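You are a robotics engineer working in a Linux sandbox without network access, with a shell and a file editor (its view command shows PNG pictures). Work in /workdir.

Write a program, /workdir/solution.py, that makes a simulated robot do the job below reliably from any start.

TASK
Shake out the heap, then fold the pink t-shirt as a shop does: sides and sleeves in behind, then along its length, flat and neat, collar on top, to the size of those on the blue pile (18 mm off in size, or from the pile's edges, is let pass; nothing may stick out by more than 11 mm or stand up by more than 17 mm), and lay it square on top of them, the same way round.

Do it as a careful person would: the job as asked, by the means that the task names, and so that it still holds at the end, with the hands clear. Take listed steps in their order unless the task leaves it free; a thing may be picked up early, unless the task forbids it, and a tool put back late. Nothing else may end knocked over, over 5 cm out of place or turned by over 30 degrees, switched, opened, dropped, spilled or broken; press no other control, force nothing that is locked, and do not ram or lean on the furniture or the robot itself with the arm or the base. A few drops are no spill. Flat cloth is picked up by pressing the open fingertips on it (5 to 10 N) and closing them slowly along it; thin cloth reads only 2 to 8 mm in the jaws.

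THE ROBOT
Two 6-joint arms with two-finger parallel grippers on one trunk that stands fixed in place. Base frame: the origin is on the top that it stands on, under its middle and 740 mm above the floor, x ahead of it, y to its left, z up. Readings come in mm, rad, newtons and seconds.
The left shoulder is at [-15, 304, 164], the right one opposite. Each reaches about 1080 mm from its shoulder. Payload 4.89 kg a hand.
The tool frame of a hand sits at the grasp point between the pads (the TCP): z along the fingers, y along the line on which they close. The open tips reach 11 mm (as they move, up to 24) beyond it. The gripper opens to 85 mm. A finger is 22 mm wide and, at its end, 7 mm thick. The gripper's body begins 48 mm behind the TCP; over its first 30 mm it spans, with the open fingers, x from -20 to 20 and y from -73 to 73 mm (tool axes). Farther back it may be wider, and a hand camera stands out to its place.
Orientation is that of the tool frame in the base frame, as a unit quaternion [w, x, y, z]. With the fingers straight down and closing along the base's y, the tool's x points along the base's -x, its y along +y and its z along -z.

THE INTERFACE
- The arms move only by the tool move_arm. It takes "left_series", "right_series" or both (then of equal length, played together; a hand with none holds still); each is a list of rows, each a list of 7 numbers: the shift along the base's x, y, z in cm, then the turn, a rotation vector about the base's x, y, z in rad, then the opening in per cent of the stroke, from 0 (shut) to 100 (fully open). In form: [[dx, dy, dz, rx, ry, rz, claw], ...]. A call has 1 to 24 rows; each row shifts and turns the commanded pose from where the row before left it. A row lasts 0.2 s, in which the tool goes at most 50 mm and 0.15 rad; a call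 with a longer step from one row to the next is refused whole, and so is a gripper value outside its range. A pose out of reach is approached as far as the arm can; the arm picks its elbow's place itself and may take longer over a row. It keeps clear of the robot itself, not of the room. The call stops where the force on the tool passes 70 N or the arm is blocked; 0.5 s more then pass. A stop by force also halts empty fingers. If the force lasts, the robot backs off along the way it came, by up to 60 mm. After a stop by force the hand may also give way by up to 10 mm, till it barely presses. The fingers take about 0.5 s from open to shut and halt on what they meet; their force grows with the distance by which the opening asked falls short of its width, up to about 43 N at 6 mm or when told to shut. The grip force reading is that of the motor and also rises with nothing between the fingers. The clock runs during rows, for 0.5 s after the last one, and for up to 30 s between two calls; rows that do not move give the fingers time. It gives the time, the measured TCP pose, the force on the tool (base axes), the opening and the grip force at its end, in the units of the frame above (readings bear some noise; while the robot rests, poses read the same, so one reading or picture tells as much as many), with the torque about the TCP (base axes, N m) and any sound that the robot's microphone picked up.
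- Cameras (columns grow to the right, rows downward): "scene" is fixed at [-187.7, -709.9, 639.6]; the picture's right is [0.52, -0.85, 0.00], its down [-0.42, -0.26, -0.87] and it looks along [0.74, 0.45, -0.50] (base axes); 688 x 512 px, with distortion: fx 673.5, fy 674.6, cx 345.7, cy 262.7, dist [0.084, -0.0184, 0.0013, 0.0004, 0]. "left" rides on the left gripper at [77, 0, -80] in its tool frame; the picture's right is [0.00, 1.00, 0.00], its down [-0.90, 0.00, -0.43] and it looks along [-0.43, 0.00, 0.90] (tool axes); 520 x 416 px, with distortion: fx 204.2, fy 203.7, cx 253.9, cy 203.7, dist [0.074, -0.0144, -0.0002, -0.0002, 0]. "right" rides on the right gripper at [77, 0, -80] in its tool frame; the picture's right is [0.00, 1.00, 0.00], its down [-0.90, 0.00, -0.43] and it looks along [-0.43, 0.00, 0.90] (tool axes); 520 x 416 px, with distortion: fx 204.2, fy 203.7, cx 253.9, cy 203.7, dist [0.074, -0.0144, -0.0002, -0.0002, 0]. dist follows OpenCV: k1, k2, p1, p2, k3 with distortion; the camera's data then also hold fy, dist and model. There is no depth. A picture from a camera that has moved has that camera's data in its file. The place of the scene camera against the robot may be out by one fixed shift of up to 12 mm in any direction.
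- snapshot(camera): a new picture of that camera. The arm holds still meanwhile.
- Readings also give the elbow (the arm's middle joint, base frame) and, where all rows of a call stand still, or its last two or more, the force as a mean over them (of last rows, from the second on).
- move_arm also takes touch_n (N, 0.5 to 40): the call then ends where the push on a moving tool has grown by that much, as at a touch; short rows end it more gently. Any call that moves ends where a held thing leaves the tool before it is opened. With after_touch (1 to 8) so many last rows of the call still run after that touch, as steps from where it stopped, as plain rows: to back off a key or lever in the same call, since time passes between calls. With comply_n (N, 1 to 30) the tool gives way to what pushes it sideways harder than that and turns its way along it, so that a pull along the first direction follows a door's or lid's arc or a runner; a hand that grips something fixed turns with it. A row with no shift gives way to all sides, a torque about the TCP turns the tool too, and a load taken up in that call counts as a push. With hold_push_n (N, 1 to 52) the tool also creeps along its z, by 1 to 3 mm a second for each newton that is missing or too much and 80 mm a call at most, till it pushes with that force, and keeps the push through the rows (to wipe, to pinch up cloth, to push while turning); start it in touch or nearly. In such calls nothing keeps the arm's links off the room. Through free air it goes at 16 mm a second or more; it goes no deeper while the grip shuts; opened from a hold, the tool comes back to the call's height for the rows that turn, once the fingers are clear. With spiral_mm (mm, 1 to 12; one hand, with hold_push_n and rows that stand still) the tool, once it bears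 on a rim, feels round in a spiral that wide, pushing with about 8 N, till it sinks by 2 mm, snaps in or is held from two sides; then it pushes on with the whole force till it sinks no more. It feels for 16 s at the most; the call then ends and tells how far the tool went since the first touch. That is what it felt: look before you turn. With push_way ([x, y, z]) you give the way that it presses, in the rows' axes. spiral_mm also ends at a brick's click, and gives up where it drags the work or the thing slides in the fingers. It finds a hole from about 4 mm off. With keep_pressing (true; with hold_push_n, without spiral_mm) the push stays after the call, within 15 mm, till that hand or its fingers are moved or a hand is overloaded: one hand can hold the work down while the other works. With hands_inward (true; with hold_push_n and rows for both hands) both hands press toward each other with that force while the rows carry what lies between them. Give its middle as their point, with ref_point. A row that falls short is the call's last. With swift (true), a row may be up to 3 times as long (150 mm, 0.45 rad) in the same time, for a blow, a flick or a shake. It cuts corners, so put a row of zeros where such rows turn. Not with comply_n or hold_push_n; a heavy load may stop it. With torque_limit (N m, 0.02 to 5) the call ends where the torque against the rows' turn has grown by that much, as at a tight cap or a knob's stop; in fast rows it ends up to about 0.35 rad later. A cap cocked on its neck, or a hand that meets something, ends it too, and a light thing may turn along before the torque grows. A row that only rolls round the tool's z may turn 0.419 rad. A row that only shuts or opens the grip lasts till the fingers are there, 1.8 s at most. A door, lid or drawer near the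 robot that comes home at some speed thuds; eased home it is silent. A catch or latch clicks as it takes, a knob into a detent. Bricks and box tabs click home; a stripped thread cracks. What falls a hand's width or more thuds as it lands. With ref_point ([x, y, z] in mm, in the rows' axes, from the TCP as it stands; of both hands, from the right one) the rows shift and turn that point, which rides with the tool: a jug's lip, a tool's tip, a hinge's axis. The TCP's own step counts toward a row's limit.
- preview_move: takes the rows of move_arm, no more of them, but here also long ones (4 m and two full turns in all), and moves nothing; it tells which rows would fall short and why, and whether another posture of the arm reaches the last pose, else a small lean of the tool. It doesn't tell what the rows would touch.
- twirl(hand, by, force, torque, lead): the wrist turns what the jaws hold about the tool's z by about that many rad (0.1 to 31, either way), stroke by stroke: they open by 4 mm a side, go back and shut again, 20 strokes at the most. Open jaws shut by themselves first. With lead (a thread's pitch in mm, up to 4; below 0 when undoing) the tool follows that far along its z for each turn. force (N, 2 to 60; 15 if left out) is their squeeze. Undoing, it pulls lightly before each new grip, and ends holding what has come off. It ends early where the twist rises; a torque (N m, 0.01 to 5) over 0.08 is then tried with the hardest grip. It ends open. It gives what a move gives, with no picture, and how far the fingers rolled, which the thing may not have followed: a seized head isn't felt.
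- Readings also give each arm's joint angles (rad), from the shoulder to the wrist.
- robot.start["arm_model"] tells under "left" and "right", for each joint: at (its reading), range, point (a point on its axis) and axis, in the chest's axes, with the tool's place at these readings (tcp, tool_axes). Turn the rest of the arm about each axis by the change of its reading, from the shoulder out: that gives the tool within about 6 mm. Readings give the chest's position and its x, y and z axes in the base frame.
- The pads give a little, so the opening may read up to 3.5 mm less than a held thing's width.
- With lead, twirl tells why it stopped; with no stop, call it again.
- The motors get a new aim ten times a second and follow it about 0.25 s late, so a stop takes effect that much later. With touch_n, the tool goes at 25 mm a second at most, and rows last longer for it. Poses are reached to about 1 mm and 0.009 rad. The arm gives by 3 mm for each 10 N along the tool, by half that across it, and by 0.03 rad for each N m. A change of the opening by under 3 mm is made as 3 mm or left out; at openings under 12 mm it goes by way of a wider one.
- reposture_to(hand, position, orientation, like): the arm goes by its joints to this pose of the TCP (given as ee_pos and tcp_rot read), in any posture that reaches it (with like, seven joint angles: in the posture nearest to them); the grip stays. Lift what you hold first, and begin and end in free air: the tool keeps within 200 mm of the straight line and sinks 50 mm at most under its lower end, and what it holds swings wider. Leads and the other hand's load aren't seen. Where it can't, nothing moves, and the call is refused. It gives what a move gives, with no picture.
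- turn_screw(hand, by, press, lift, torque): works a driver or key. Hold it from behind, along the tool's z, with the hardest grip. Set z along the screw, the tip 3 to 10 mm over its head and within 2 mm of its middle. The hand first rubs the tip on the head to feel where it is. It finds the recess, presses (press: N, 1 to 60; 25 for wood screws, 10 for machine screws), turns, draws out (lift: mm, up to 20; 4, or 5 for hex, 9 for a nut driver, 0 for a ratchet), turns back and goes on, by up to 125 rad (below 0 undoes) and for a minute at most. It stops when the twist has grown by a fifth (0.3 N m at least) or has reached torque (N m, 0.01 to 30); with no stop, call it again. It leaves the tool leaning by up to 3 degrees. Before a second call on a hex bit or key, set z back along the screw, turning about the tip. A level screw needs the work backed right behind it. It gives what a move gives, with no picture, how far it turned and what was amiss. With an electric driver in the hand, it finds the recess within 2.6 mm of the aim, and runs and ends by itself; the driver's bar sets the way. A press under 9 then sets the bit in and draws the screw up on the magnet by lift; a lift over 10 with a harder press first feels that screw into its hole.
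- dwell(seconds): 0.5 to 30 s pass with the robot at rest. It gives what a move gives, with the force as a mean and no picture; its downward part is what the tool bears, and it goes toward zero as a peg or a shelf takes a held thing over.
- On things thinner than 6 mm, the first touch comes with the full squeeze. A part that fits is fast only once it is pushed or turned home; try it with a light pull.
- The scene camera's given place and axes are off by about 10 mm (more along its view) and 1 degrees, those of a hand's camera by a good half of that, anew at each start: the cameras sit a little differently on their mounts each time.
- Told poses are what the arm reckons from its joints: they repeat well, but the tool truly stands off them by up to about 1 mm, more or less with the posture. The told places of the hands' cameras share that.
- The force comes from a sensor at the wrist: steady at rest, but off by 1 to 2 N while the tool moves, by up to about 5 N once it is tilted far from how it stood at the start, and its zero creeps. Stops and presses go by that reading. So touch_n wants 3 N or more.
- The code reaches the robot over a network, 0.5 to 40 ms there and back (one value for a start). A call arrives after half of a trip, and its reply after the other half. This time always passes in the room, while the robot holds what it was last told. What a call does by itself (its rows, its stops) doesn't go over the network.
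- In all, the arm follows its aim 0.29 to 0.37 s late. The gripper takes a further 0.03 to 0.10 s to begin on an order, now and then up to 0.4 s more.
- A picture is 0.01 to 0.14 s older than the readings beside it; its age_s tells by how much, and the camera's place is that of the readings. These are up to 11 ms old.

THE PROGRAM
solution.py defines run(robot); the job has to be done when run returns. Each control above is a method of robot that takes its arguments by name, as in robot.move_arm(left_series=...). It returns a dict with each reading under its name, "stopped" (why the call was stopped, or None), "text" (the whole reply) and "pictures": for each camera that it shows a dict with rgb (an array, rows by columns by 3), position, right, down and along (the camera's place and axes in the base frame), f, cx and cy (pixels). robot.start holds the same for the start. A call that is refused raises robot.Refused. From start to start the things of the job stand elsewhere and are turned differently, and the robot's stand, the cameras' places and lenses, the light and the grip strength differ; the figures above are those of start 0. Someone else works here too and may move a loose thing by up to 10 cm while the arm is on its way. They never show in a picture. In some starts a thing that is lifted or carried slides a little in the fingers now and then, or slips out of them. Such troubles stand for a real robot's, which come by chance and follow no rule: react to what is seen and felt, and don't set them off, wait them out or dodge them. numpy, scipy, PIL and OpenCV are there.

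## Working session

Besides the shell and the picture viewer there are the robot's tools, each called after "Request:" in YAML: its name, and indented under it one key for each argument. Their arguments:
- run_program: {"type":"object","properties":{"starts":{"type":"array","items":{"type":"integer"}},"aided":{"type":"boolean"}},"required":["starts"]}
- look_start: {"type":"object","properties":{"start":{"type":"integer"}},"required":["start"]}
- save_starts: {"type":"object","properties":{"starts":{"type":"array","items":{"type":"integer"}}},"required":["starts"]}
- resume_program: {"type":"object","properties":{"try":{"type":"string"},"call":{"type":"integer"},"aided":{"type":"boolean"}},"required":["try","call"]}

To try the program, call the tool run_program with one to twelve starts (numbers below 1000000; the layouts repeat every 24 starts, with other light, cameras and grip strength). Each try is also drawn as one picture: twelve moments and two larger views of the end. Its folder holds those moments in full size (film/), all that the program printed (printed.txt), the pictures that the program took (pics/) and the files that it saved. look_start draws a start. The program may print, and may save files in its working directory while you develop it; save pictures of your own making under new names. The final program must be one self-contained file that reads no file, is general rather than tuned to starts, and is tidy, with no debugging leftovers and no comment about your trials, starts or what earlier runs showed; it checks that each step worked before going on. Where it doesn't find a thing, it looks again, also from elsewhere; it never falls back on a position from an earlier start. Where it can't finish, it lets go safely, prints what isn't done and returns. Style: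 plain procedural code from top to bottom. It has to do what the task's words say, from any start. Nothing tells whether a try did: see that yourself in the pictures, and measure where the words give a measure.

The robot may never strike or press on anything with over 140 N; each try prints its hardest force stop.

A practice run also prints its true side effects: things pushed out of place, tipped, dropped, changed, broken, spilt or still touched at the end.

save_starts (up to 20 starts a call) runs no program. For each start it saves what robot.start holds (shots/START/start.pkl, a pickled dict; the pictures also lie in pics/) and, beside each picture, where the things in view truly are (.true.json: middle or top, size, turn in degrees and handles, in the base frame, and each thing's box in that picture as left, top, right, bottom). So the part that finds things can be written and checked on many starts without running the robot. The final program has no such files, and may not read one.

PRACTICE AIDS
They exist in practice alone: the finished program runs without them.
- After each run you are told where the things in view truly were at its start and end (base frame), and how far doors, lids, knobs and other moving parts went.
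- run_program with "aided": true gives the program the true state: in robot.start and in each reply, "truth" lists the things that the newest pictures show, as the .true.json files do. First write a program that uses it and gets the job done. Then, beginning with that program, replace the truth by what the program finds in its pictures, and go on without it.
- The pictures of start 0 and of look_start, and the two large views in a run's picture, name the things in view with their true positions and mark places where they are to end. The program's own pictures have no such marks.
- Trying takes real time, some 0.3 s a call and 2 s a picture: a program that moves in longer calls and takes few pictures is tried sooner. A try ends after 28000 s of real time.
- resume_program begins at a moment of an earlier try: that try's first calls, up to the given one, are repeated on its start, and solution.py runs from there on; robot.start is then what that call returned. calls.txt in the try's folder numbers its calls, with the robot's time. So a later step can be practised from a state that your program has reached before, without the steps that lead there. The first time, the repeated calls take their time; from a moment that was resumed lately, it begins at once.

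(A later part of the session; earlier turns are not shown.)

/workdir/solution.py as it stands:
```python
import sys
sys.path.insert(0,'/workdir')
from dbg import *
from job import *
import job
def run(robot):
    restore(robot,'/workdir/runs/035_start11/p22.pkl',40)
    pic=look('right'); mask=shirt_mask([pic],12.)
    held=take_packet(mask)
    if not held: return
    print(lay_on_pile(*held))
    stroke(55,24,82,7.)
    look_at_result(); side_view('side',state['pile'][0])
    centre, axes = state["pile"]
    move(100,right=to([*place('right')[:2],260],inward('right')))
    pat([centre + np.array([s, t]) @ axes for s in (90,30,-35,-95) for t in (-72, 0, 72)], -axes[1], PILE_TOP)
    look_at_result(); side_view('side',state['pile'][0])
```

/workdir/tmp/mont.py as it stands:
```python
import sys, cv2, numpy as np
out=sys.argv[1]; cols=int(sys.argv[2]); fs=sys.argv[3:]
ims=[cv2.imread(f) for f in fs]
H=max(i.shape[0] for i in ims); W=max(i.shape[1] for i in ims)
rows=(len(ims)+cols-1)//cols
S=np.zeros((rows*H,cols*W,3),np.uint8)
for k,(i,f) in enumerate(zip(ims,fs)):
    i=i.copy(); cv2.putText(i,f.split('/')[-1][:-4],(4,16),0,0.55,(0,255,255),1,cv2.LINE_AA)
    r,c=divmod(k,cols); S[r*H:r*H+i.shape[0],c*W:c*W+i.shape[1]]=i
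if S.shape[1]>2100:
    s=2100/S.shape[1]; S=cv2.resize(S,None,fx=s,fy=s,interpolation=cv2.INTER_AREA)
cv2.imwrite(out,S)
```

```bash
cd /workdir; cut -c1-150 runs/039_start11/log.txt | tail -n +9; python3 tmp/mont.py tmp/m.png 4 runs/039_start11/c*.png
```

```text
[336s t=218.2] L[ 391 -182  247] F[ 1.3 -0.8 -0.5] w7.2 g13.4 R[ 229 -223  247] F[ 0.  -0.2  1.6] w7.6 g12.8 
[447s t=222.1] L[391 210 279] F[-0.3 -0.4  0. ] w7.2 g12.7 R[333  52 279] F[ 0.3  0.7 -0.7] w7.6 g12.2 
[547s t=227.7] L[292 246  76] F[-1.1  1.1 -0.2] w6.8 g12.1 R[234  88  77] F[-1.5  2.4 -0.4] w7.2 g11.3 
[572s t=230.4] L[362 220 166] F[-0.3  1.4 -0.8] w25.9 g0.0 R[304  62 166] F[-0.7  2.1 -0.7] w25.9 g0.0 
[596s t=233.6] L[265 252  73] F[-0.9 -1.3  7.6] w28.3 g0.6 R[208 101  73] F[0.  0.  6.3] w28.3 g0.2 
[626s t=235.7] L[286 245 154] F[-0.2 -0.2  0.1] w27.6 g0.2 R[230  92 155] F[-0.8 -0.3 -0.4] w28.1 g0.1 
[642s t=240.1] L[331 778 380] F[ 0.2 -0.5 -0.1] w84.8 g0.0 R[280 176 331] F[ 0.2  0.8 -0.2] w85.2 g0.0 
TRUTH 44 {'centre': [188.0, 198.0, 56.0], 'top_z': 88.0, 'own_corners': [[317.0, 205.0, 50.0], [280.0, 110.0, 59.0], [213.0, 245.0, 62.0], [169.0, 158
[646s t=242.9] L[331 778 380] F[ 0.1 -0.6  0. ] w84.8 g0.0 R[ 353 -134  130] F[ 0.2  1.3 -1. ] w85.2 g0.0 
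TRUTH 45 {'centre': [188.0, 198.0, 56.0], 'top_z': 88.0, 'own_corners': [[317.0, 205.0, 50.0], [280.0, 110.0, 59.0], [213.0, 245.0, 62.0], [169.0, 158
[650s t=244.6] L[331 778 380] F[ 0.5 -0.5 -0.3] w84.8 g0.1 R[ 353 -134  261] F[-0.1 -0.3 -0.5] w85.2 g0.2 
[675s t=250.3] L[331 778 381] F[ 0.  -0.2 -0.6] w84.8 g0.2 R[293 233  88] F[0.2 0.7 0.8] w36.0 g0.0 
[719s t=256.0] L[331 778 381] F[ 0.1  0.1 -0.4] w84.8 g0.1 R[151 208 111] F[-0.2  0.1  0.8] w36.0 g0.0 
[764s t=260.3] L[331 778 381] F[ 0.2 -0.2 -0.2] w84.8 g0.0 R[ 94 228 191] F[ 0.3  0.1 -0.1] w36.0 g0.1 
[766s t=261.4] L[352 740 373] F[ 0.2  0.2 -0.2] w84.8 g0.1 R[ 94 228 200] F[ 0.5 -0.3 -0.1] w36.0 g0.1 ['left hand out of reach, approached as far as 
TRUTH 46 {'centre': [184.0, 196.0, 53.0], 'top_z': 87.0, 'own_corners': [[316.0, 203.0, 50.0], [277.0, 107.0, 55.0], [212.0, 242.0, 60.0], [168.0, 156
[770s t=264.4] L[352 740 373] F[ 0.3 -0.1  0.3] w84.8 g0.1 R[ 353 -134  130] F[-0.5  1.7 -1.4] w85.2 g0.1 
TRUTH 47 {'centre': [184.0, 196.0, 53.0], 'top_z': 87.0, 'own_corners': [[316.0, 203.0, 50.0], [277.0, 107.0, 55.0], [212.0, 242.0, 60.0], [168.0, 156
```

View /workdir/tmp/m.png

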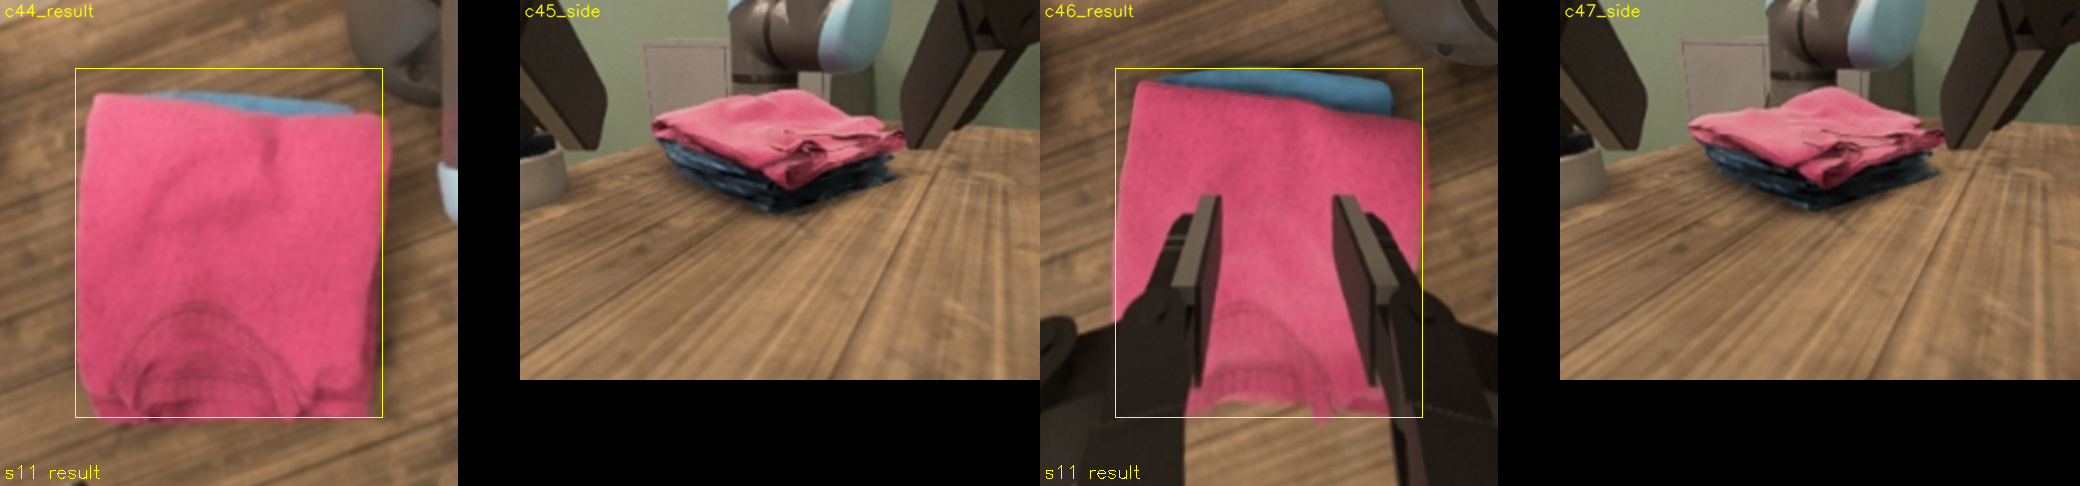

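```bash
cd /workdir; wc -l core.py job.py dbg.py solution.py; cat core.py
```

```text
  409 core.py
  589 job.py
   79 dbg.py
   17 solution.py
 1094 total
import re

import cv2
import numpy as np
from scipy.optimize import least_squares
from scipy.spatial.transform import Rotation as Rot

HANDS = ("left", "right")
SIDE = {"left": 1, "right": -1}
OTHER = {"left": "right", "right": "left"}
BASE = {"left": np.array([60., 420.]), "right": np.array([60., -420.])}
QUARTER = np.pi / 2
CELL = 2.
ORIGIN = np.array([-140., -660.])
GRID = np.stack(np.meshgrid(np.arange(ORIGIN[0], 760, CELL), np.arange(ORIGIN[1], 680, CELL), indexing="ij"), -1)

state = {}


def note(*args):
    pass


def show(*args, **options):
    pass


def say(*args):
    print(round(state["reply"]["time"]), *args)


def unit(v):
    return np.asarray(v, float) / max(np.linalg.norm(v), 1e-9)


def down(yaw=0., pitch=0.):
    return Rot.from_euler("ZY", [yaw, pitch]) * Rot.from_rotvec([0, np.pi, 0])


def lean(rot, toward):
    """Tips the tool so that its fingers point toward [x, y], by that vector's length in rad."""
    return Rot.from_rotvec([toward[1], -toward[0], 0]) * rot


def inward(hand, pitch=0.):
    return down(-SIDE[hand] * QUARTER, pitch)


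def measured(hand):
    w, x, y, z = state["reply"][hand + "_tcp_rot"]
    return np.array(state["reply"][hand + "_ee_pos"], float), Rot.from_quat([x, y, z, w])


def place(hand):
    return state["aim"][hand][0].copy()


def to(point=None, rot=None, gap=None, rows=1):
    return point, rot, gap, rows


def tip(gap):
    """How far the fingertips reach beyond the TCP at this opening."""
    return np.sqrt(57.15 ** 2 - (gap / 2 - 6) ** 2) - 33.65


def into_wall(hand, point, rot, gap):
    """How far the hand and the forearm's end, taken as a few balls with a margin, would reach into the wall."""
    balls = [([0, side * (gap / 2 + 3), tip(gap) - 12], 13) for side in (1, -1)]
    balls += [([0, side * (44 + gap / 8), -62], 22) for side in (1, -1)]
    balls += [([80, 0, -88], 27), ([-55, 0, -150], 25), ([0, 0, -242], 62)]
    wrist = point - rot.apply([0, 0, 242])
    dx, dy = wrist[:2] - BASE[hand]
    swing = np.arctan2(SIDE[hand] * dy, dx) + np.arcsin(134 / max(np.hypot(dx, dy), 134))
    forearm = wrist[0] - 127 * np.sin(swing) - 100 * np.cos(swing) + 70
    return max(forearm, *(point[0] + rot.apply(centre)[0] + radius for centre, radius in balls)) + 6 - state["wall"]


def eased(hand, point, rot, gap):
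    """Leans the tool about its fingertips as far as the wall and the arm's own base call for."""
    for _ in range(18):
        tcp = point - rot.apply([0, 0, tip(gap)])
        wrist = (tcp - rot.apply([0, 0, 242]))[:2] - BASE[hand]
        if into_wall(hand, tcp, rot, gap) > 0:
            rot = lean(rot, [0.04, 0])
        elif np.linalg.norm(wrist) < 272:
            rot = lean(rot, -0.04 * unit(wrist))
    return rot


def tips(hand, xy, z, rot, gap=None, rows=1):
    """A waypoint that is given by the place of the shut fingertips."""
    point = np.array([*xy, z])
    rot = eased(hand, point, rot, gap or 0.)
    return to(point - rot.apply([0, 0, tip(0)]), rot, gap, rows)


def plan(ways, step):
    ways = {hand: way if isinstance(way, list) else [way] for hand, way in ways.items()}
    poses = {hand: [(*state["aim"][hand], state["gap"][hand])] for hand in ways}
    for k in range(max(map(len, ways.values()))):
        legs, count = {}, 1
        for hand, way in ways.items():
            p0, r0, g0 = poses[hand][-1]
            p, r, g, rows = way[k] if k < len(way) else to()
            shift = np.zeros(3) if p is None else np.array(p, float) - p0
            twist = (r0 * inward(hand).inv()).as_rotvec()
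            turn = np.zeros(3) if r is None else (r * inward(hand).inv()).as_rotvec() - twist
            legs[hand] = p0, twist, shift, turn, g0 if g is None else g
            count = max(count, rows, np.linalg.norm(shift) / step, np.linalg.norm(turn) / (0.0029 * max(step, 48)))
        count = int(np.ceil(count))
        for hand, (p0, twist, shift, turn, gap) in legs.items():
            poses[hand] += [(p0 + shift * i / count, Rot.from_rotvec(twist + turn * i / count) * inward(hand), gap)
                            for i in range(1, count + 1)]
    return {hand: [(p - [max(into_wall(hand, p, r, gap), 0), 0, 0], r, gap) for p, r, gap in path[1:]]
            for hand, path in poses.items()}


def rows_for(hand, path):
    rows, (p0, r0) = [], state["aim"][hand]
    for p, r, gap in path:
        if np.linalg.norm(p - p0) < 0.05:
            p = p + [0, 0, 0.1]
        rows.append([*((p - p0) / 10).tolist(), *(r * r0.inv()).as_rotvec().tolist(), float(np.clip(gap / 0.85, 0, 100))])
        p0, r0 = p, r
    return rows, (p0, r0)


def move(step=45., touch=None, **ways):
    paths = plan(ways, step)
    options = {"touch_n": touch} if touch else {}
    while any(paths.values()):
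        series, ends = {}, {}
        for hand, path in paths.items():
            series[hand + "_series"], ends[hand] = rows_for(hand, path[:24])
        rows = np.array(list(series.values()))
        swift = np.linalg.norm(rows[..., :3], axis=2).max() > 4.95 or np.linalg.norm(rows[..., 3:6], axis=2).max() > 0.148
        reply = state["reply"] = state["robot"].move_arm(**series, **options, swift=bool(swift))
        note(reply)
        row = re.search(r"stopped in row (\d+)", reply["text"])
        done = min(int(row.group(1)) if row else 24, rows.shape[1])
        state["gap"].update({hand: path[done - 1][2] for hand, path in paths.items()})
        if reply["stopped"] or "out of reach" in reply["text"]:
            state["aim"] = {hand: measured(hand) for hand in HANDS}
            if "near the other arm" in reply["text"] and step > 8:
                step = min(step / 2, 20)
            elif "left the tool" not in reply["text"]:
                return False
            rest = {hand: [to(*pose) for pose in path[done - 1:]] for hand, path in paths.items()}
            paths = plan(rest, step * 1.05)
        else:
            state["aim"].update(ends)
            paths = {hand: path[24:] for hand, path in paths.items()}
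    return True


def in_reach(**ways):
    series = {hand + "_series": rows_for(hand, path[:24])[0] for hand, path in plan(ways, 150.).items()}
    return "every row is in reach" in state["robot"].preview_move(**series)["text"]


def pinch(spots, gap=50., base=0., push=7., drift=None):
    """Presses the open fingertips on the cloth; gives the waypoints that shut them along it, or None."""
    rots = {hand: eased(hand, np.array([*xy, base]), rot, gap) for hand, (xy, rot) in spots.items()}

    def tcp(hand, z, width):
        slant, across = rots[hand].apply([[0, 0, 1], [0, 1, 0]])
        rise = 11 * abs(rots[hand].apply([1, 0, 0])[2]) + (width / 2 + 4) * abs(across[2])
        xy = spots[hand][0] + (0 if drift is None else drift * (gap - width) / 2)
        return np.array([*xy, z + rise]) - slant * tip(width)

    if not move(90, **{hand: [to(tcp(hand, base + 70, gap), rots[hand], gap), to(tcp(hand, base + 26, gap))]
                       for hand in spots}):
        return None
    zero = {hand: state["reply"][hand + "_contact_force"][2] for hand in spots}
    if not move(**{hand: to(tcp(hand, base + 1, gap), rows=2) for hand in spots}):
        return None
    ways, gaps = {}, gap * np.array([1, 0.75, 0.5, 0.25, 0, 0, 0])
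    for hand in spots:
        felt = state["reply"][hand + "_contact_force"][2] - zero[hand]
        z = base + 1 + (np.clip((felt - push) / 3.3, -4.5, 12) if felt > 1.2 or base else 0)
        ways[hand] = [to(tcp(hand, z, gaps[i + 1]) + [0, 0, 0.6 * (i % 2)], gap=gaps[i]) for i in range(6)]
    return ways


def holds(*hands):
    return all(state["reply"][hand + "_width"] > 0.8 for hand in hands)


def look(hand):
    pic = state["robot"].snapshot(camera=hand)["pictures"][hand]
    pic["hand"] = hand
    return pic


def camera(pic, mount=None):
    mount = state["mount"][pic["hand"]] if mount is None else mount
    axes = np.array([pic["right"], pic["down"], pic["along"]])
    return pic["position"] + mount[:3] @ axes, Rot.from_rotvec(mount[3:]).as_matrix() @ axes


def from_above(pic, image, z=0., grid=GRID):
    origin, axes = camera(pic)
    q = (np.dstack([grid, np.full(grid.shape[:2], z)]) - origin) @ axes.T
    x, y = (q[..., i] / np.maximum(q[..., 2], 1e-3) for i in (0, 1))
    k1, k2, p1, p2, k3 = pic["dist"]
    r2 = np.minimum(x * x + y * y, 3.5)
    bend = 1 + k1 * r2 + k2 * r2 ** 2 + k3 * r2 ** 3
    u = pic["f"] * (x * bend + 2 * p1 * x * y + p2 * (r2 + 2 * x * x)) + pic["cx"]
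    v = pic["fy"] * (y * bend + p1 * (r2 + 2 * y * y) + 2 * p2 * x * y) + pic["cy"]
    return cv2.remap(image, np.float32(u), np.float32(v), cv2.INTER_LINEAR)


def colours(pic):
    r, g, b = cv2.split(cv2.GaussianBlur(np.float32(pic["rgb"]), (0, 0), 0.7))
    total = r + g + b + 30
    return {"pink": (r + b - 2 * g) / total, "blue": (b - r) / total, "warm": (r - g) / total}


def table_detail(pic):
    hue = colours(pic)
    bare = np.float32((hue["pink"] < 0.1) & (hue["blue"] < 0.05))
    bare[int(pic["cy"]) + 25:] = 0
    grey = np.log(from_above(pic, np.float32(pic["rgb"]).sum(2)) + 30)
    usable = cv2.erode(np.uint8(from_above(pic, bare) > 0.99), np.ones((49, 49), np.uint8)) > 0
    return cv2.GaussianBlur(grey, (0, 0), 1.2) - cv2.GaussianBlur(grey, (0, 0), 5), usable


def same_spots(first, second, half=20, search=16):
    (a, usable_a), (b, usable_b), far, found = first, second, half + search, []
    for r in range(90, a.shape[0] - far, 24):
        for c in range(far, a.shape[1] - far, 24):
            if not (usable_a[r, c] and usable_b[r, c]):
                continue
            score = cv2.matchTemplate(b[r - far:r + far + 1, c - far:c + far + 1],
                                      a[r - half:r + half + 1, c - half:c + half + 1], cv2.TM_CCOEFF_NORMED)
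            u, v = np.unravel_index(score.argmax(), score.shape)
            if score[u, v] < 0.7 or min(u, v) < 1 or max(u, v) >= 2 * search:
                continue
            s = score[u - 1:u + 2, v - 1:v + 2].astype(float)
            mixed = (s[2, 2] + s[0, 0] - s[0, 2] - s[2, 0]) / 4
            curve = np.array([[s[2, 1] + s[0, 1] - 2 * s[1, 1], mixed], [mixed, s[1, 2] + s[1, 0] - 2 * s[1, 1]]])
            if np.linalg.eigvalsh(curve).max() < -0.01:
                shift = np.array([u, v]) - search - np.linalg.solve(curve, [s[2, 1] - s[0, 1], s[1, 2] - s[1, 0]]) / 2
                found.append([[*GRID[r, c], 0], [*(GRID[r, c] + shift * CELL), 0]])
    return np.reshape(found, (-1, 2, 3))


def calibrate(pics):
    details, pairs = [table_detail(pic) for pic in pics], []
    for i in range(len(pics)):
        for j in range(i):
            spots = same_spots(details[i], details[j])
            pairs.append([(pic, (spots[:, k] - camera(pic)[0]) @ camera(pic)[1].T)
                          for k, pic in enumerate((pics[i], pics[j]))])

    def mounts(x):
        return dict(zip(HANDS, x.reshape(2, 6) * [5, 5, 5, 0.01, 0.01, 0.01]))

    def errors(x):
        out = [0.7 * x]
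        for pair in pairs:
            hits = []
            for pic, rays in pair:
                origin, axes = camera(pic, mounts(x)[pic["hand"]])
                rays = rays @ axes
                hits.append(origin[:2] - rays[:, :2] * origin[2] / rays[:, 2:])
            out.append((hits[0] - hits[1]).ravel())
        return np.concatenate(out)

    rough = least_squares(errors, np.zeros(12), loss="soft_l1").x
    fit = least_squares(errors, rough, loss="cauchy")
    state["mount"] = mounts(fit.x)


def find_wall(pics):
    steps = 0
    for pic in pics:
        hue = colours(pic)
        warm = cv2.GaussianBlur(from_above(pic, hue["warm"]), (0, 0), 1.5)
        seen = cv2.erode(np.uint8(from_above(pic, np.float32(hue["pink"] < 0.1)) > 0.99), np.ones((15, 15), np.uint8))
        steps = steps + np.clip(np.roll(warm, 3, 0) - np.roll(warm, -3, 0), -0.05, 0.05) * seen
    score = np.convolve(steps[:, np.abs(GRID[0, :, 1]) < 450].mean(1), np.ones(5), "same")
    xs = GRID[:, 0, 0]
    return xs[np.argmax(score * (xs > 420))]


def shirt_mask(pics, z=4.):
    mask = np.any([from_above(pic, colours(pic)["pink"], z) > 0.15 for pic in pics], 0)
    mask = cv2.morphologyEx(np.uint8(mask), cv2.MORPH_OPEN, np.ones((3, 3), np.uint8))
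    count, labels, stats, _ = cv2.connectedComponentsWithStats(mask)
    if count < 2:
        return mask > 0
    return labels == 1 + np.argmax(stats[1:, cv2.CC_STAT_AREA])


def outline(mask):
    contours, _ = cv2.findContours(np.uint8(mask), cv2.RETR_EXTERNAL, cv2.CHAIN_APPROX_NONE)
    return max(contours, key=len)[:, 0, ::-1] * CELL + ORIGIN


HALF_SHIRT = np.array([[0, 0], [0, 174], [285, 174], [272, 212], [356, 266], [428, 149], [470, 56], [452, 0]], float)


def sample(image, points):
    cells = np.float32((points - ORIGIN) / CELL).reshape(-1, points.shape[-2], 2)
    return cv2.remap(image, cells[..., 1], cells[..., 0], cv2.INTER_LINEAR).reshape(points.shape[:-1])


def depth_inside(mask):
    inside, outside = (cv2.distanceTransform(np.uint8(m), cv2.DIST_L2, 5) for m in (mask, ~mask))
    return CELL * np.where(mask, inside - 0.5, 0.5 - outside).astype(np.float32)


def rim(corners, spacing=12.):
    points, normals = [], []
    for a, b in zip(corners[:-1], corners[1:]):
        count = max(1, round(np.linalg.norm(b - a) / spacing))
        points += [a + (b - a) * (i + 0.5) / count for i in range(count)]
        normals += [unit([a[1] - b[1], b[0] - a[0]])] * count
    return np.array(points), np.array(normals)


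def axes_at(angle, side):
    c, s = np.cos(angle), np.sin(angle)
    return np.array([[c, s], [-s * side, c * side]])


def begin(robot):
    state.update(robot=robot, reply=robot.dwell(seconds=0.5), wall=np.inf, mount={hand: np.zeros(6) for hand in HANDS})
    state["aim"] = {hand: measured(hand) for hand in HANDS}
    state["gap"] = {hand: 85. if state["reply"][hand + "_width"] > 18 else 0. for hand in HANDS}


def survey():
    pics = []
    for left, right in (
            (to([400, 330, 420], inward("left", 0.2), 85), to([400, -180, 540], down(0, 0.25), 85)),
            (to([400, 180, 540], down(0, 0.25)), to([400, -330, 420], inward("right", 0.2))),
            (to([290, 170, 260], down(0, 0.4)), to([400, -220, 260], down(-0.6, 0.1))),
            (to([400, 150, 240], down(0.6, 0.1)), to([380, -330, 330], down(0, 0.44)))):
        move(110, left=[left, to()], right=[right, to()])
        pics += [look(hand) for hand in HANDS]
    calibrate(pics)
    state["wall"] = find_wall(pics)
    return pics


def largest(mask):
    mask = cv2.morphologyEx(np.uint8(mask), cv2.MORPH_OPEN, np.ones((3, 3), np.uint8))
    count, labels, stats, _ = cv2.connectedComponentsWithStats(mask)
    return labels == 1 + np.argmax(stats[1:, cv2.CC_STAT_AREA]) if count > 1 else mask > 0


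def match(mask, corners, middle, frames, reach=(120, 80)):
    """Fits a part of an outline to the mask; gives its origin, its axes and the share of it that fits."""
    depth = depth_inside(mask)
    soft = np.clip(depth / 10, -1, 1)
    points, normals = rim(np.asarray(corners, float))
    shifts = np.stack(np.meshgrid(*(np.arange(-r, r + 1, 8.) for r in reach)), -1).reshape(-1, 1, 2)
    centre, best = GRID[mask].mean(0), (-np.inf,)
    for angle, side in frames:
        axes = axes_at(angle, side)
        origins = centre - middle @ axes + shifts
        score = (sample(soft, origins + (points - 8 * normals) @ axes)
                 - sample(soft, origins + (points + 8 * normals) @ axes)).mean(1)
        if score.max() > best[0]:
            best = score.max(), side, np.array([*origins[score.argmax(), 0], angle * 300])

    def misses(x):
        return sample(depth, x[:2] + points @ axes_at(x[2] / 300, best[1])).astype(float)

    fit = least_squares(misses, best[2], lambda x: np.transpose([(misses(x + d) - misses(x - d)) / 2 for d in np.eye(3)]),
                        loss="cauchy", f_scale=4)
    return fit.x[:2], axes_at(fit.x[2] / 300, best[1]), np.mean(np.abs(fit.fun) < 8)


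def ring_darkness(pic, centre, axes, z, arc=(-1.2, 1.2)):
    """How much darker than the cloth round it the front neckband is, looked for near this centre."""
    grey = np.log(np.float32(pic["rgb"]).sum(2) + 10)
    turns = np.linspace(*arc, 25)
    ways = np.column_stack([-np.cos(turns), np.sin(turns)])
    best = -1.
    for s in range(-12, 13, 3):
        for t in range(-12, 13, 3):
            rings = centre + ([s, t] + np.array([44., 56, 58, 60, 71])[:, None, None] * ways) @ axes
            shade = from_above(pic, grey, z, rings)
            best = max(best, np.median(np.minimum(shade[0], shade[4]) - shade[1:4].mean(0)))
    return best


PILE_HALF = np.array([[-117, 0], [-113, 94], [-40, 104], [77, 106], [92, 100], [115, 92], [117, 0]], float)


def find_pile(pic):
    mask = largest(from_above(pic, colours(pic)["blue"], 28.) > 0.08)
    if mask.sum() * CELL ** 2 < 25000:
        return None
    shape = np.vstack([PILE_HALF, PILE_HALF[-2::-1] * [1, -1]])
    fits = [match(mask, shape, np.zeros(2), [(quarter * QUARTER + a, 1) for a in np.arange(-0.8, 0.81, 0.08)], (32, 32))
            for quarter in range(4)]
    rings = [ring_darkness(pic, centre + 100 * axes[0], axes, 38.) for centre, axes, share in fits]
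    return (*fits[np.argmax(rings)], rings)


def fit_far_half(mask):
    """Fits the half of the shirt that lies toward the wall: s runs from hem to collar, t to the wall."""
    frames = [(-side * QUARTER + a, side) for side in (1, -1) for a in np.arange(-0.6, 0.71, 0.05)]
    return match(mask, np.vstack([[0, 50], HALF_SHIRT[1:-1]]), np.array([240., 0]), frames)
```

```bash
cd /workdir; sed -n 1,420p job.py
```

```text
from core import *

PATIENCE = 900.
FOLD = 103.
PILE_TOP = 41.
PILE_SIZE = np.array([244., 215.])
V = dict(tilt=0.65, depth=50.)


def both(*poses):
    return {hand: [pose[hand] for pose in poses] for hand in HANDS}


def then(first, second):
    count = max(map(len, first.values()))
    return {hand: first.get(hand, [to()] * count) + second[hand] for hand in HANDS}


def turned(hand, way):
    """The tool pointing down, closing along this way, with its camera on the outer side."""
    return Rot.from_rotvec([0, 0, np.arctan2(way[1], way[0])]) * inward(hand)


def abreast(x, y, span, z, rows=1):
    return {hand: tips(hand, [x, y + SIDE[hand] * span / 2], z, inward(hand), rows=rows) for hand in HANDS}


def off_pile(points):
    centre, axes = state["pile"]
    return (np.abs((points - centre) @ axes.T) - [125, 112]).max(-1)


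def let_go(shift, gap=30.):
    move(60, **{hand: [to(gap=gap, rows=3), to(place(hand) + [*shift, 70])] for hand in HANDS})


def put_down():
    """Lowers whatever the hands still hold onto the free part of the table, and opens them."""
    if any(state["gap"][hand] < 1 and holds(hand) and place(hand)[2] > 70 for hand in HANDS):
        span = np.clip(np.linalg.norm(place("left") - place("right")), 190, 420)
        height = np.clip(max(place(hand)[2] for hand in HANDS), 200, 420)
        move(60, **both(*(abreast(state["wall"] - 200, -120, span, z) for z in (height, 60))))
    let_go([0, 0], 50)


def look_down(hand, xy, height):
    """The waypoint from which the hand's camera looks straight down from this place."""
    rot = down(0, 0.44)
    return to(np.array([*xy, height]) - rot.apply([77, 0, -80]), rot, 85)


def overview(z=470., xy=None):
    xy = [state["wall"] - 230, -70] if xy is None else xy
    move(110, left=[to([*place("left")[:2], max(170, place("left")[2])]), to([400, 400, 350], down(), 85)],
         right=[to([*place("right")[:2], max(170, place("right")[2])]), to([*xy, z], down(0, 0.2), 85), to()])
    return look("right")


def find_shirt(z):
    """Looks for the shirt from one place after another; gives its mask, or None."""
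    for xy in ([state["wall"] - 230, -240], [state["wall"] - 230, 60], [330, -450]):
        mask = shirt_mask([overview(430., xy)], z)
        if mask.sum() * CELL ** 2 > 15000:
            return mask
    return None


def far_end(mask, origin):
    points = GRID[mask]
    end = points[np.argmax(np.linalg.norm(points - origin, axis=1))]
    return end - 16 * unit(end - points[np.linalg.norm(points - end, axis=1) < 45].mean(0))


def draw_line(hand, closing, length):
    """Lifts and shakes the shirt, draws it out on the table and gives the place of its trailing end."""
    side, other, top, x = SIDE[hand], OTHER[hand], min(650, length + 90), min(480, state["wall"] - 140)
    high, low = to([x - 20, side * 20, top], inward(hand, -0.8)), to([x - 20, side * 20, top - 90])
    move(80, **{hand: closing + [to([*place(hand)[:2], 120]), high],
                other: [to(gap=60)] + [to()] * (len(closing) - 1) + [
                    to([*place(other)[:2], max(130, place(other)[2])]), to([x - 20, -side * 400, 330], inward(other), 85)]})
    if not holds(hand):
        return None
    move(100, **{hand: [low, high, low, high, to(rows=2)]})
    move(75, **{hand: [to([x, -side * 20, top - 70]), to([x, side * (length * 0.45 - 20), top * 0.42], inward(hand, -0.4)),
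                       to([x, side * (length - 60), 50], inward(hand))],
                other: [to(), to(), to([x, -side * 150, 380])]})
    pic = look(other)
    end = far_end(shirt_mask([pic], 8.), place(hand)[:2])
    show("line", pic, [end])
    return end if holds(hand) else None


def find_corner(spot):
    """Draws the shirt out by this spot, or else by its middle, so that a corner trails; gives that corner's place."""
    heaped, length = state["heaped"], 560
    if spot is None:
        mask = find_shirt(50. if heaped else 10.)
        if mask is None:
            return None
        middle = GRID[mask].mean(0)
        spot = far_end(mask, middle + [0, 40])
        if heaped or off_pile(spot) < 40:
            spot, length = (middle, 340) if heaped else (GRID.reshape(-1, 2)[np.argmax(depth_inside(mask))], 420)
    rot = eased("right", np.array([*spot, 20.]), inward("right"), 85)
    move(100, right=tips("right", spot, 180, rot, 85), left=to([420, 560, 330], inward("left")))
    if heaped:
        move(100, right=tips("right", spot, 22, rot))
        closing = {"right": [to(gap=gap) for gap in (68, 51, 34, 17, 0, 0, 0, 0)]}
    else:
        closing = pinch({"right": (spot, rot)}, base=PILE_TOP * (off_pile(spot) < 25))
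    state["heaped"] = False
    return closing and draw_line("right", closing["right"], length)


def stretch(most):
    move(right=to(place("right") - [0, most, 0], rows=most // 5), touch=3.)
    return place("left")[1] - place("right")[1]


def shake_out(corner):
    """From one corner to the opposite one, from there to one side of the shirt, which is shaken and laid flat."""
    wall = state["wall"]
    closing = pinch({"left": (corner, inward("left"))}, 55)
    end = closing and draw_line("left", closing["left"], 560)
    closing = end is not None and pinch({"right": (end, inward("right"))}, 55)
    if not closing:
        return False
    span, x = np.linalg.norm(place("left")[:2] - end), max(215, wall - 380)
    move(80, **then(closing, both(abreast(400, -50, span, 230), abreast(x + 60, -50, span, 420), abreast(x + 60, -50, span, 340),
                                  abreast(x + 60, -50, span, 420), abreast(x, -50, span, 420, 3))))
    if not holds(*HANDS):
        return False
    move(60, **both(abreast(x, -50, span, 320), abreast((x + wall - 75) / 2, -50, span, 150), abreast(wall - 75, -50, span, 17)))
    move(90, left=[to(gap=50, rows=2), to(place("left") + [-20, 0, 80]), to([wall - 210, 60, 440], down(0, 0.2), 85), to()])
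    pic, held = look("left"), place("right")[:2]
    mask = shirt_mask([pic])
    edge = outline(mask)
    apex = edge[np.argmin(edge @ [1, 0.5])]
    edge = edge[(np.linalg.norm(edge - held, axis=1) < 405) & (np.linalg.norm(edge - apex, axis=1) < 165)
                & (off_pile(edge) > 10) & (edge[:, 1] > held[1] + 120)]
    if not len(edge):
        return False
    spot = edge[np.argmax(edge @ [-1, 1])]
    spot = spot + 14 * unit(GRID[mask][np.linalg.norm(GRID[mask] - spot, axis=1) < 40].mean(0) - spot)
    show("diag", pic, [spot])
    closing = pinch({"left": (spot, turned("left", (spot - held)[::-1] * [1, -1]))}, 45)
    if not closing:
        return False
    lift = {"left": to([spot[0] + 30, spot[1], 200]), "right": to([held[0] - 30, held[1] + 20, 50])}
    span = np.linalg.norm(spot - held) + 22
    steep = [{"left": tips("left", [wall - 200, 30], z + np.sqrt(max(span ** 2 - 190 ** 2, 0)), inward("left", -0.7)),
              "right": tips("right", [wall - 200, -140], z, inward("right", -0.5))} for z in (70, 280, 190, 280, 190)]
    high, low = abreast(wall - 200, -40, span, 500), abreast(wall - 200, -40, span, 420)
    move(80, **then(closing, both(lift, *steep, high, low, high)))
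    if not holds(*HANDS):
        return False
    lay_flat(span)
    return True


def folding_place():
    """Where the middle of the hem is to lie, and the shirt's axes there."""
    axes = axes_at(QUARTER + 0.25, -1)
    origin = np.array([0.62 * state["wall"] - 15, -355.])
    while origin[1] > -470 and off_pile(origin + np.array([[480, -FOLD], [505, -80], [505, 0], [505, 80]]) @ axes).min() < 0:
        origin[1] -= 5
    return origin, axes


def lay_flat(span):
    """Lays the hanging shirt down from the wall toward the robot."""
    origin, axes = folding_place()
    ends = {hand: origin + np.array([224 + SIDE[hand] * span / 2, -FOLD]) @ axes for hand in HANDS}
    room = {hand: (state["wall"] - 28 - ends[hand][0]) / axes[1, 0] for hand in HANDS}

    def pose(left, right, z, rows=1):
        spots = {"left": ends["left"] + left * axes[1], "right": ends["right"] + right * axes[1]}
        middle, along = (spots["left"] + spots["right"]) / 2, unit(spots["left"] - spots["right"])
        return {hand: tips(hand, middle + SIDE[hand] * span / 2 * along, z, turned(hand, along[::-1] * [1, -1]), rows=rows)
                for hand in HANDS}

    move(50, **both(pose(room["left"], room["right"], 420), pose(room["left"], room["right"], 378, 3),
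                    pose(260, min(room["right"], 290), 275), pose(130, 150, 130), pose(38, 45, 35), pose(0, 0, 12, 2)))
    let_go(15 * axes[1])


def edges_at(mask, origin, axes, places, half=10):
    """The least and the greatest t of the cloth at these values of s."""
    points = (outline(mask) - origin) @ axes.T
    rows = [points[np.abs(points[:, 0] - s) < half, 1] for s in places]
    return np.array([[row.min(), row.max()] if len(row) else [0, 0] for row in rows]) + [-1, 1]


def ends_at(mask, origin, axes, t, half=4):
    """The least and the greatest s of the cloth at this value of t."""
    return edges_at(mask, origin, axes[::-1], [t], half)[0]


def hang_by_fold_line(spots, axes):
    """Lifts the shirt by the fold line of its far side and lays it down turned over, with that side folded in."""
    closing = pinch({hand: (spot, turned(hand, axes[1])) for hand, spot in zip(HANDS, spots)}, 34)
    if not closing:
        return False
    x, y = state["wall"] - 200, spots[:, 1].mean() / 2
    lift = {hand: to([spot[0] - 30, spot[1], 150]) for hand, spot in zip(HANDS, spots)}
    move(80, **then(closing, both(lift, abreast(x, y, 410, 430), abreast(x, y, 410, 370), abreast(x, y, 410, 430))))
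    if not holds(*HANDS):
        return False
    span = stretch(50)
    say("span", span)
    lay_flat(span - 10)
    return True


def near_fold(mask, origin, axes):
    """The frame of the fold on the robot's side, with its origin at the hem, and how far that fold is from straight."""
    places = np.arange(30, 420, 32.)
    edge = edges_at(mask, origin, axes, places)[:, 0]
    slope, offset = np.polyfit(places, edge, 1)
    along = unit([1, slope] @ axes)
    return origin + offset * axes[1], np.array([along, [along[1], -along[0]]]), np.abs(edge - offset - slope * places).max()


def landmarks(mask, origin, axes):
    """The hem's far corner, the far sleeve's tip and the middle between the collar's tips, in the near fold's frame."""
    points = (outline(mask) - origin) @ axes.T
    collar = [points[np.argmax(points[:, 0] - 999 * (np.abs(points[:, 1] - FOLD - t) > 35))] for t in (-56, 56)]
    return points[np.argmax(points @ [-1, 1])], points[np.argmax(points @ [0.1, 1])], np.mean(collar, 0)


def front_up(tips_middle, axes):
    """Looks closely at the collar for the two dark arcs that edge the neckband at the front."""
    move(110, right=[look_down("right", tips_middle - 13 * axes[0], 190), to()])
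    pic = look("right")
    grey = cv2.GaussianBlur(np.log(np.float32(pic["rgb"]).sum(2) + 10), (0, 0), 0.8)
    turns = np.linspace(0, 1.2, 24)
    rings = np.arange(50., 82)[:, None, None] * np.column_stack([-np.cos(turns), np.sin(turns)])
    best = 0.
    for s in range(-13, 13, 2):
        for t in range(-10, 11, 2):
            shade = from_above(pic, grey, 3., tips_middle + ([s, t] + rings) @ axes)
            dip = (shade[:-8] + shade[8:]) / 2 - shade[4:-4]
            best = max(best, np.percentile(dip[2:7].max(0), 30) + np.percentile(dip[16:23].max(0), 30))
    show("face", None, tips_middle, axes, 3)
    say("  neckband", round(float(best), 3))
    return best > 0.105


def fold_first_side():
    """Turns the shirt over by a fold line till it lies flat, back up, with its near side folded in.

    Gives its mask and the fold's frame; else a corner of the hem to start again from, if one is known."""
    for cycle in range(7):
        mask = shirt_mask([overview()])
        origin, axes, share = fit_far_half(mask)
        show("flat", None, [], [origin + HALF_SHIRT @ axes])
        say("fit", round(share, 2), "collar side", round(axes[0, 1], 2))
        if share < 0.62:
            return None, None
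        if axes[0, 1] < 0:
            return None, origin + np.array([20, 150]) @ axes
        base, frame, lines = origin, axes, (FOLD, FOLD)
        if cycle:
            start, along, bow = near_fold(mask, origin, axes)
            corner, sleeve, collar = landmarks(mask, start, along)
            say("  bow", round(bow), "corner", corner, "sleeve", sleeve, "collar", collar)
            if abs(collar[0] - corner[0] - 480) < 30 and sleeve[1] - collar[1] > 225:
                neat = bow < 9 and abs(corner[1] - FOLD - 174) < 19 and abs(collar[1] - FOLD) < 16
                if neat and not front_up(start + collar @ along, along):
                    return (mask, start, along), None
                base, frame, lines = start, along, (collar[1] + FOLD, corner[1] + FOLD - 174)
        ends = [ends_at(mask, base, frame, t) for t in lines]
        spots = base + np.array([[ends[0][1] - 18, lines[0]], [ends[1][0] + 15, lines[1]]]) @ frame
        show("pick", None, spots)
        if not hang_by_fold_line(spots, axes):
            break
    return None, None


def fold_far_side(mask, origin, axes):
    """Takes the far side by the hem's corner and the sleeve's tip and turns it over onto the back."""
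    points = (outline(mask) - origin) @ axes.T
    corner, sleeve, collar = landmarks(mask, origin, axes)
    edge = points[np.abs(points[:, 0] - corner[0] - 16) < 8, 1].max()
    gap = 30
    pins = {"right": np.array([corner[0] + 14, edge - 27]), "left": sleeve - [3, gap - 8]}
    slack = {"right": 0, "left": max(collar[1] + 262 - sleeve[1], 0)}
    show("flap", None, [origin + pin @ axes for pin in pins.values()])
    ways = pinch({hand: (origin + (pins[hand] + [0, gap / 2]) @ axes, turned(hand, axes[1])) for hand in HANDS}, gap,
                 drift=-0.8 * axes[1])
    if not ways:
        return False
    line, rest, wipes = 2 * FOLD + 2, {"right": 10, "left": 11}, {}
    for hand, (s, t) in pins.items():
        reach = t + slack[hand] - line
        for a in np.linspace(0, np.pi, 10)[1:]:
            share = (1 - np.cos(a)) / 2
            spot = origin + np.array([s, t + (line - reach - t) * share]) @ axes
            rot = lean(turned(hand, axes[1]), 0.35 * share * axes[1])
            ways[hand].append(tips(hand, spot, 0.8 * reach * np.sin(a) + 4 + (rest[hand] - 2) * share, rot))
        ways[hand].append(to())
        wipes[hand] = [to(gap=20, rows=3)] + [tips(hand, spot - far * axes[1], z, turned(hand, axes[1]), rows=rows)
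                                              for far, z, rows in ((8, rest[hand], 1), (45, rest[hand], 3), (50, 80, 1))]
    move(45, **ways)
    done = holds(*HANDS)
    move(45, **wipes)
    return done


def box(mask, toward):
    """The middle, the axes (the first one nearest to toward, the second to its right) and the size of the cloth."""
    points = outline(mask)
    angle = np.radians(cv2.minAreaRect(np.float32(points))[2])
    axes = max((axes_at(angle + k * QUARTER, -1) for k in range(4)), key=lambda a: a[0] @ toward)
    points = points @ axes.T
    return (points.max(0) + points.min(0)) / 2 @ axes, axes, np.ptp(points, axis=0) + CELL


def look_at_strip(origin, axes):
    """Gives the shirt's mask if it lies as an even strip of the right width."""
    mask = shirt_mask([overview(400., origin + np.array([235, FOLD]) @ axes)], 8.)
    middle, axes, size = box(mask, axes[0])
    edges = edges_at(mask, middle, axes, np.linspace(35 - size[0] / 2, size[0] / 2 - 65, 9))
    show("strip", None, middle, axes, 8)
    say("strip", size, edges[:, 0], np.ptp(edges, axis=1))
    even = np.ptp(edges, axis=0).max() < 22 and np.abs(np.ptp(edges[4:], axis=1).max() - PILE_SIZE[1] + 3) < 16
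    return mask if even and 450 < size[0] < 520 else None


def tilted(hand, axes, tilt):
    """The tool closing along the strip, with its fingers pointing this far toward the collar."""
    return lean(turned(hand, -axes[0]), tilt * axes[0])


def fold_in_half(mask):
    """Carries the hem over onto the shoulders. The far hand grips first and leans aside to make room for the near one."""
    middle, axes, size = box(mask, folding_place()[1][0])
    origin = middle - size[0] / 2 * axes[0]
    points = (outline(mask) - origin) @ axes.T
    hem, top = edges_at(mask, origin, axes, [30, 410])
    across = dict(zip(HANDS, hem[::-1] + [-19, 19]))
    grips = {hand: np.array([points[np.abs(points[:, 1] - t) < 10, 0].min() + 10, t]) for hand, t in across.items()}
    far, near = (origin + grips[hand] @ axes for hand in HANDS)
    show("hem", None, [far, near])
    aside = tips("right", [350, near[1] - 170], 170, tilted("right", axes, 0), 44)
    move(110, right=aside, left=tips("left", far + [-30, 330], 200, tilted("left", axes, 0), 44))
    tilt = next((a for a in (0, -0.08, -0.16, -0.24)
                 if in_reach(left=[tips("left", far - [0, 12], z, tilted("left", axes, a)) for z in (80, 0)])), -0.32)
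    say("hem tilt", tilt)
    ways = pinch({"left": (far, tilted("left", axes, tilt))}, 44, drift=0.7 * axes[0])
    if not ways:
        return False
    ways["left"].append(tips("left", far + 20 * axes[0], 14, tilted("left", axes, -0.6)))
    move(45, **ways)
    ways = holds("left") and pinch({"right": (near, tilted("right", axes, 0))}, 44, drift=0.7 * axes[0])
    if not ways:
        return False
    arcs = {hand: [] for hand in HANDS}
    for hand, (s, t) in grips.items():
        start, end = np.array([s + 20, t]), np.array([size[0] - 55, t + top.mean() - hem.mean()])
        for a in np.linspace(0, np.pi, 10)[1:]:
            share = (1 - np.cos(a)) / 2
            rot = tilted(hand, axes, -0.15 * share - 0.6 * (1 - share) * (hand == "left"))
            arcs[hand].append(tips(hand, origin + (start + (end - start) * share) @ axes, 165 * np.sin(a) + 4 + 20 * share, rot))
        arcs[hand].append(to())
    done = move(45, **then(ways, arcs)) and holds(*HANDS)
    wipe = np.clip(min(off_pile(place(hand)[:2]) for hand in HANDS) - 28, 12, 38)
    move(45, **{hand: [to(gap=20, rows=3), to(place(hand) + [*(wipe * axes[0]), -3], rows=3),
                       to(place(hand) + [*((wipe + 4) * axes[0]), 70])] for hand in HANDS})
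    move(70, left=to(place("left") + [60, 120, 80]), right=to(place("right") + [20, -80, 80]))
    return done


def pat(spots, way, z):
    """Presses the open fingertips of the right hand on each of these spots that it can reach."""
    rows = []
    for spot in spots:
        rot = eased("right", np.array([*spot, z]), turned("right", way), 36)
        low = np.array([*spot, z + 11 * abs(rot.apply([1, 0, 0])[2])]) - rot.apply([0, 0, tip(36)])
        if in_reach(right=[to(low + [0, 0, 110], rot), to(low)]):
            rows += [to(low + [0, 0, 48], rot, 36), to(low, rows=2), to(), to(low + [0, 0, 48])]
    say("pats", len(rows) // 4)
    if rows:
        move(70, right=[to(rows[0][0] + [0, 0, 60], rows[0][1], 36), *rows, to(rows[-1][0] + [0, 0, 80])])


def press_packet(mask):
    """Draws the packet away from the pile, if the hands need room there, and presses it flat."""
    middle, axes, size = box(mask, folding_place()[1][0])
    short = -off_pile(middle + np.array([[size[0] / 2 + 50, t] for t in (-100, 0, 100)]) @ axes).min()
    say("short", round(short))
    ways = short > 0 and pinch({"right": (middle - (size[0] / 2 - 10) * axes[0], tilted("right", axes, 0.25))}, 40, -1., drift=axes[0])
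    if ways:
        grip, far = ways["right"][-1][0], short + 25
        move(45, right=ways["right"] + [to(grip + [*(-10 * axes[0]), 4]), to(grip + [*(-far * axes[0]), 4], rows=5),
                                        to(gap=24, rows=3), to(grip + [*(-(far + 15) * axes[0]), 70])])
        middle = middle - (far - 15) * axes[0]
    pat([middle + np.array([s, t]) @ axes for s in (14 - size[0] / 2, 50 - size[0] / 2, 20) for t in (-72, 0, 72)], axes[1], 0.)


def shoulder_dropped(hand):
    """Whether cloth shows well beyond the fingers, on the side of the packet's open end."""
    pic = look(hand)
    rows, columns = np.nonzero(colours(pic)["pink"] > 0.15)
    out, below = SIDE[hand] * (pic["cx"] - columns) / pic["f"], (rows - pic["cy"]) / pic["f"]
    say("  beyond", hand, [int(np.sum((out > a) & (out < 0.7) & (np.abs(below) < 0.55))) for a in (0.1, 0.16, 0.22, 0.28)])
    return np.sum((out > 0.22) & (out < 0.7) & (np.abs(below) < 0.55)) > 60


def scoop(grips, gaps, axes):
    """Shuts the outer fingers along the table, under the packet's open end, while the inner ones stay on these spots."""

    def pose(hand, gap, z):
        tilt = min(np.arcsin(min(12 / (gap + 6), 1)), V["tilt"])
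        rot = tilted(hand, axes, -tilt)
        middle = [*(grips[hand] + gap / 2 * np.cos(tilt) * axes[0]), z + (gap / 2 + 6) * np.sin(tilt)]
        return middle - rot.apply([0, 0, tip(gap)]), rot

    if not move(100, **{hand: [to(*pose(hand, gap, z), gap) for z in (150, 32)] for hand, gap in gaps.items()}):
        return False
```

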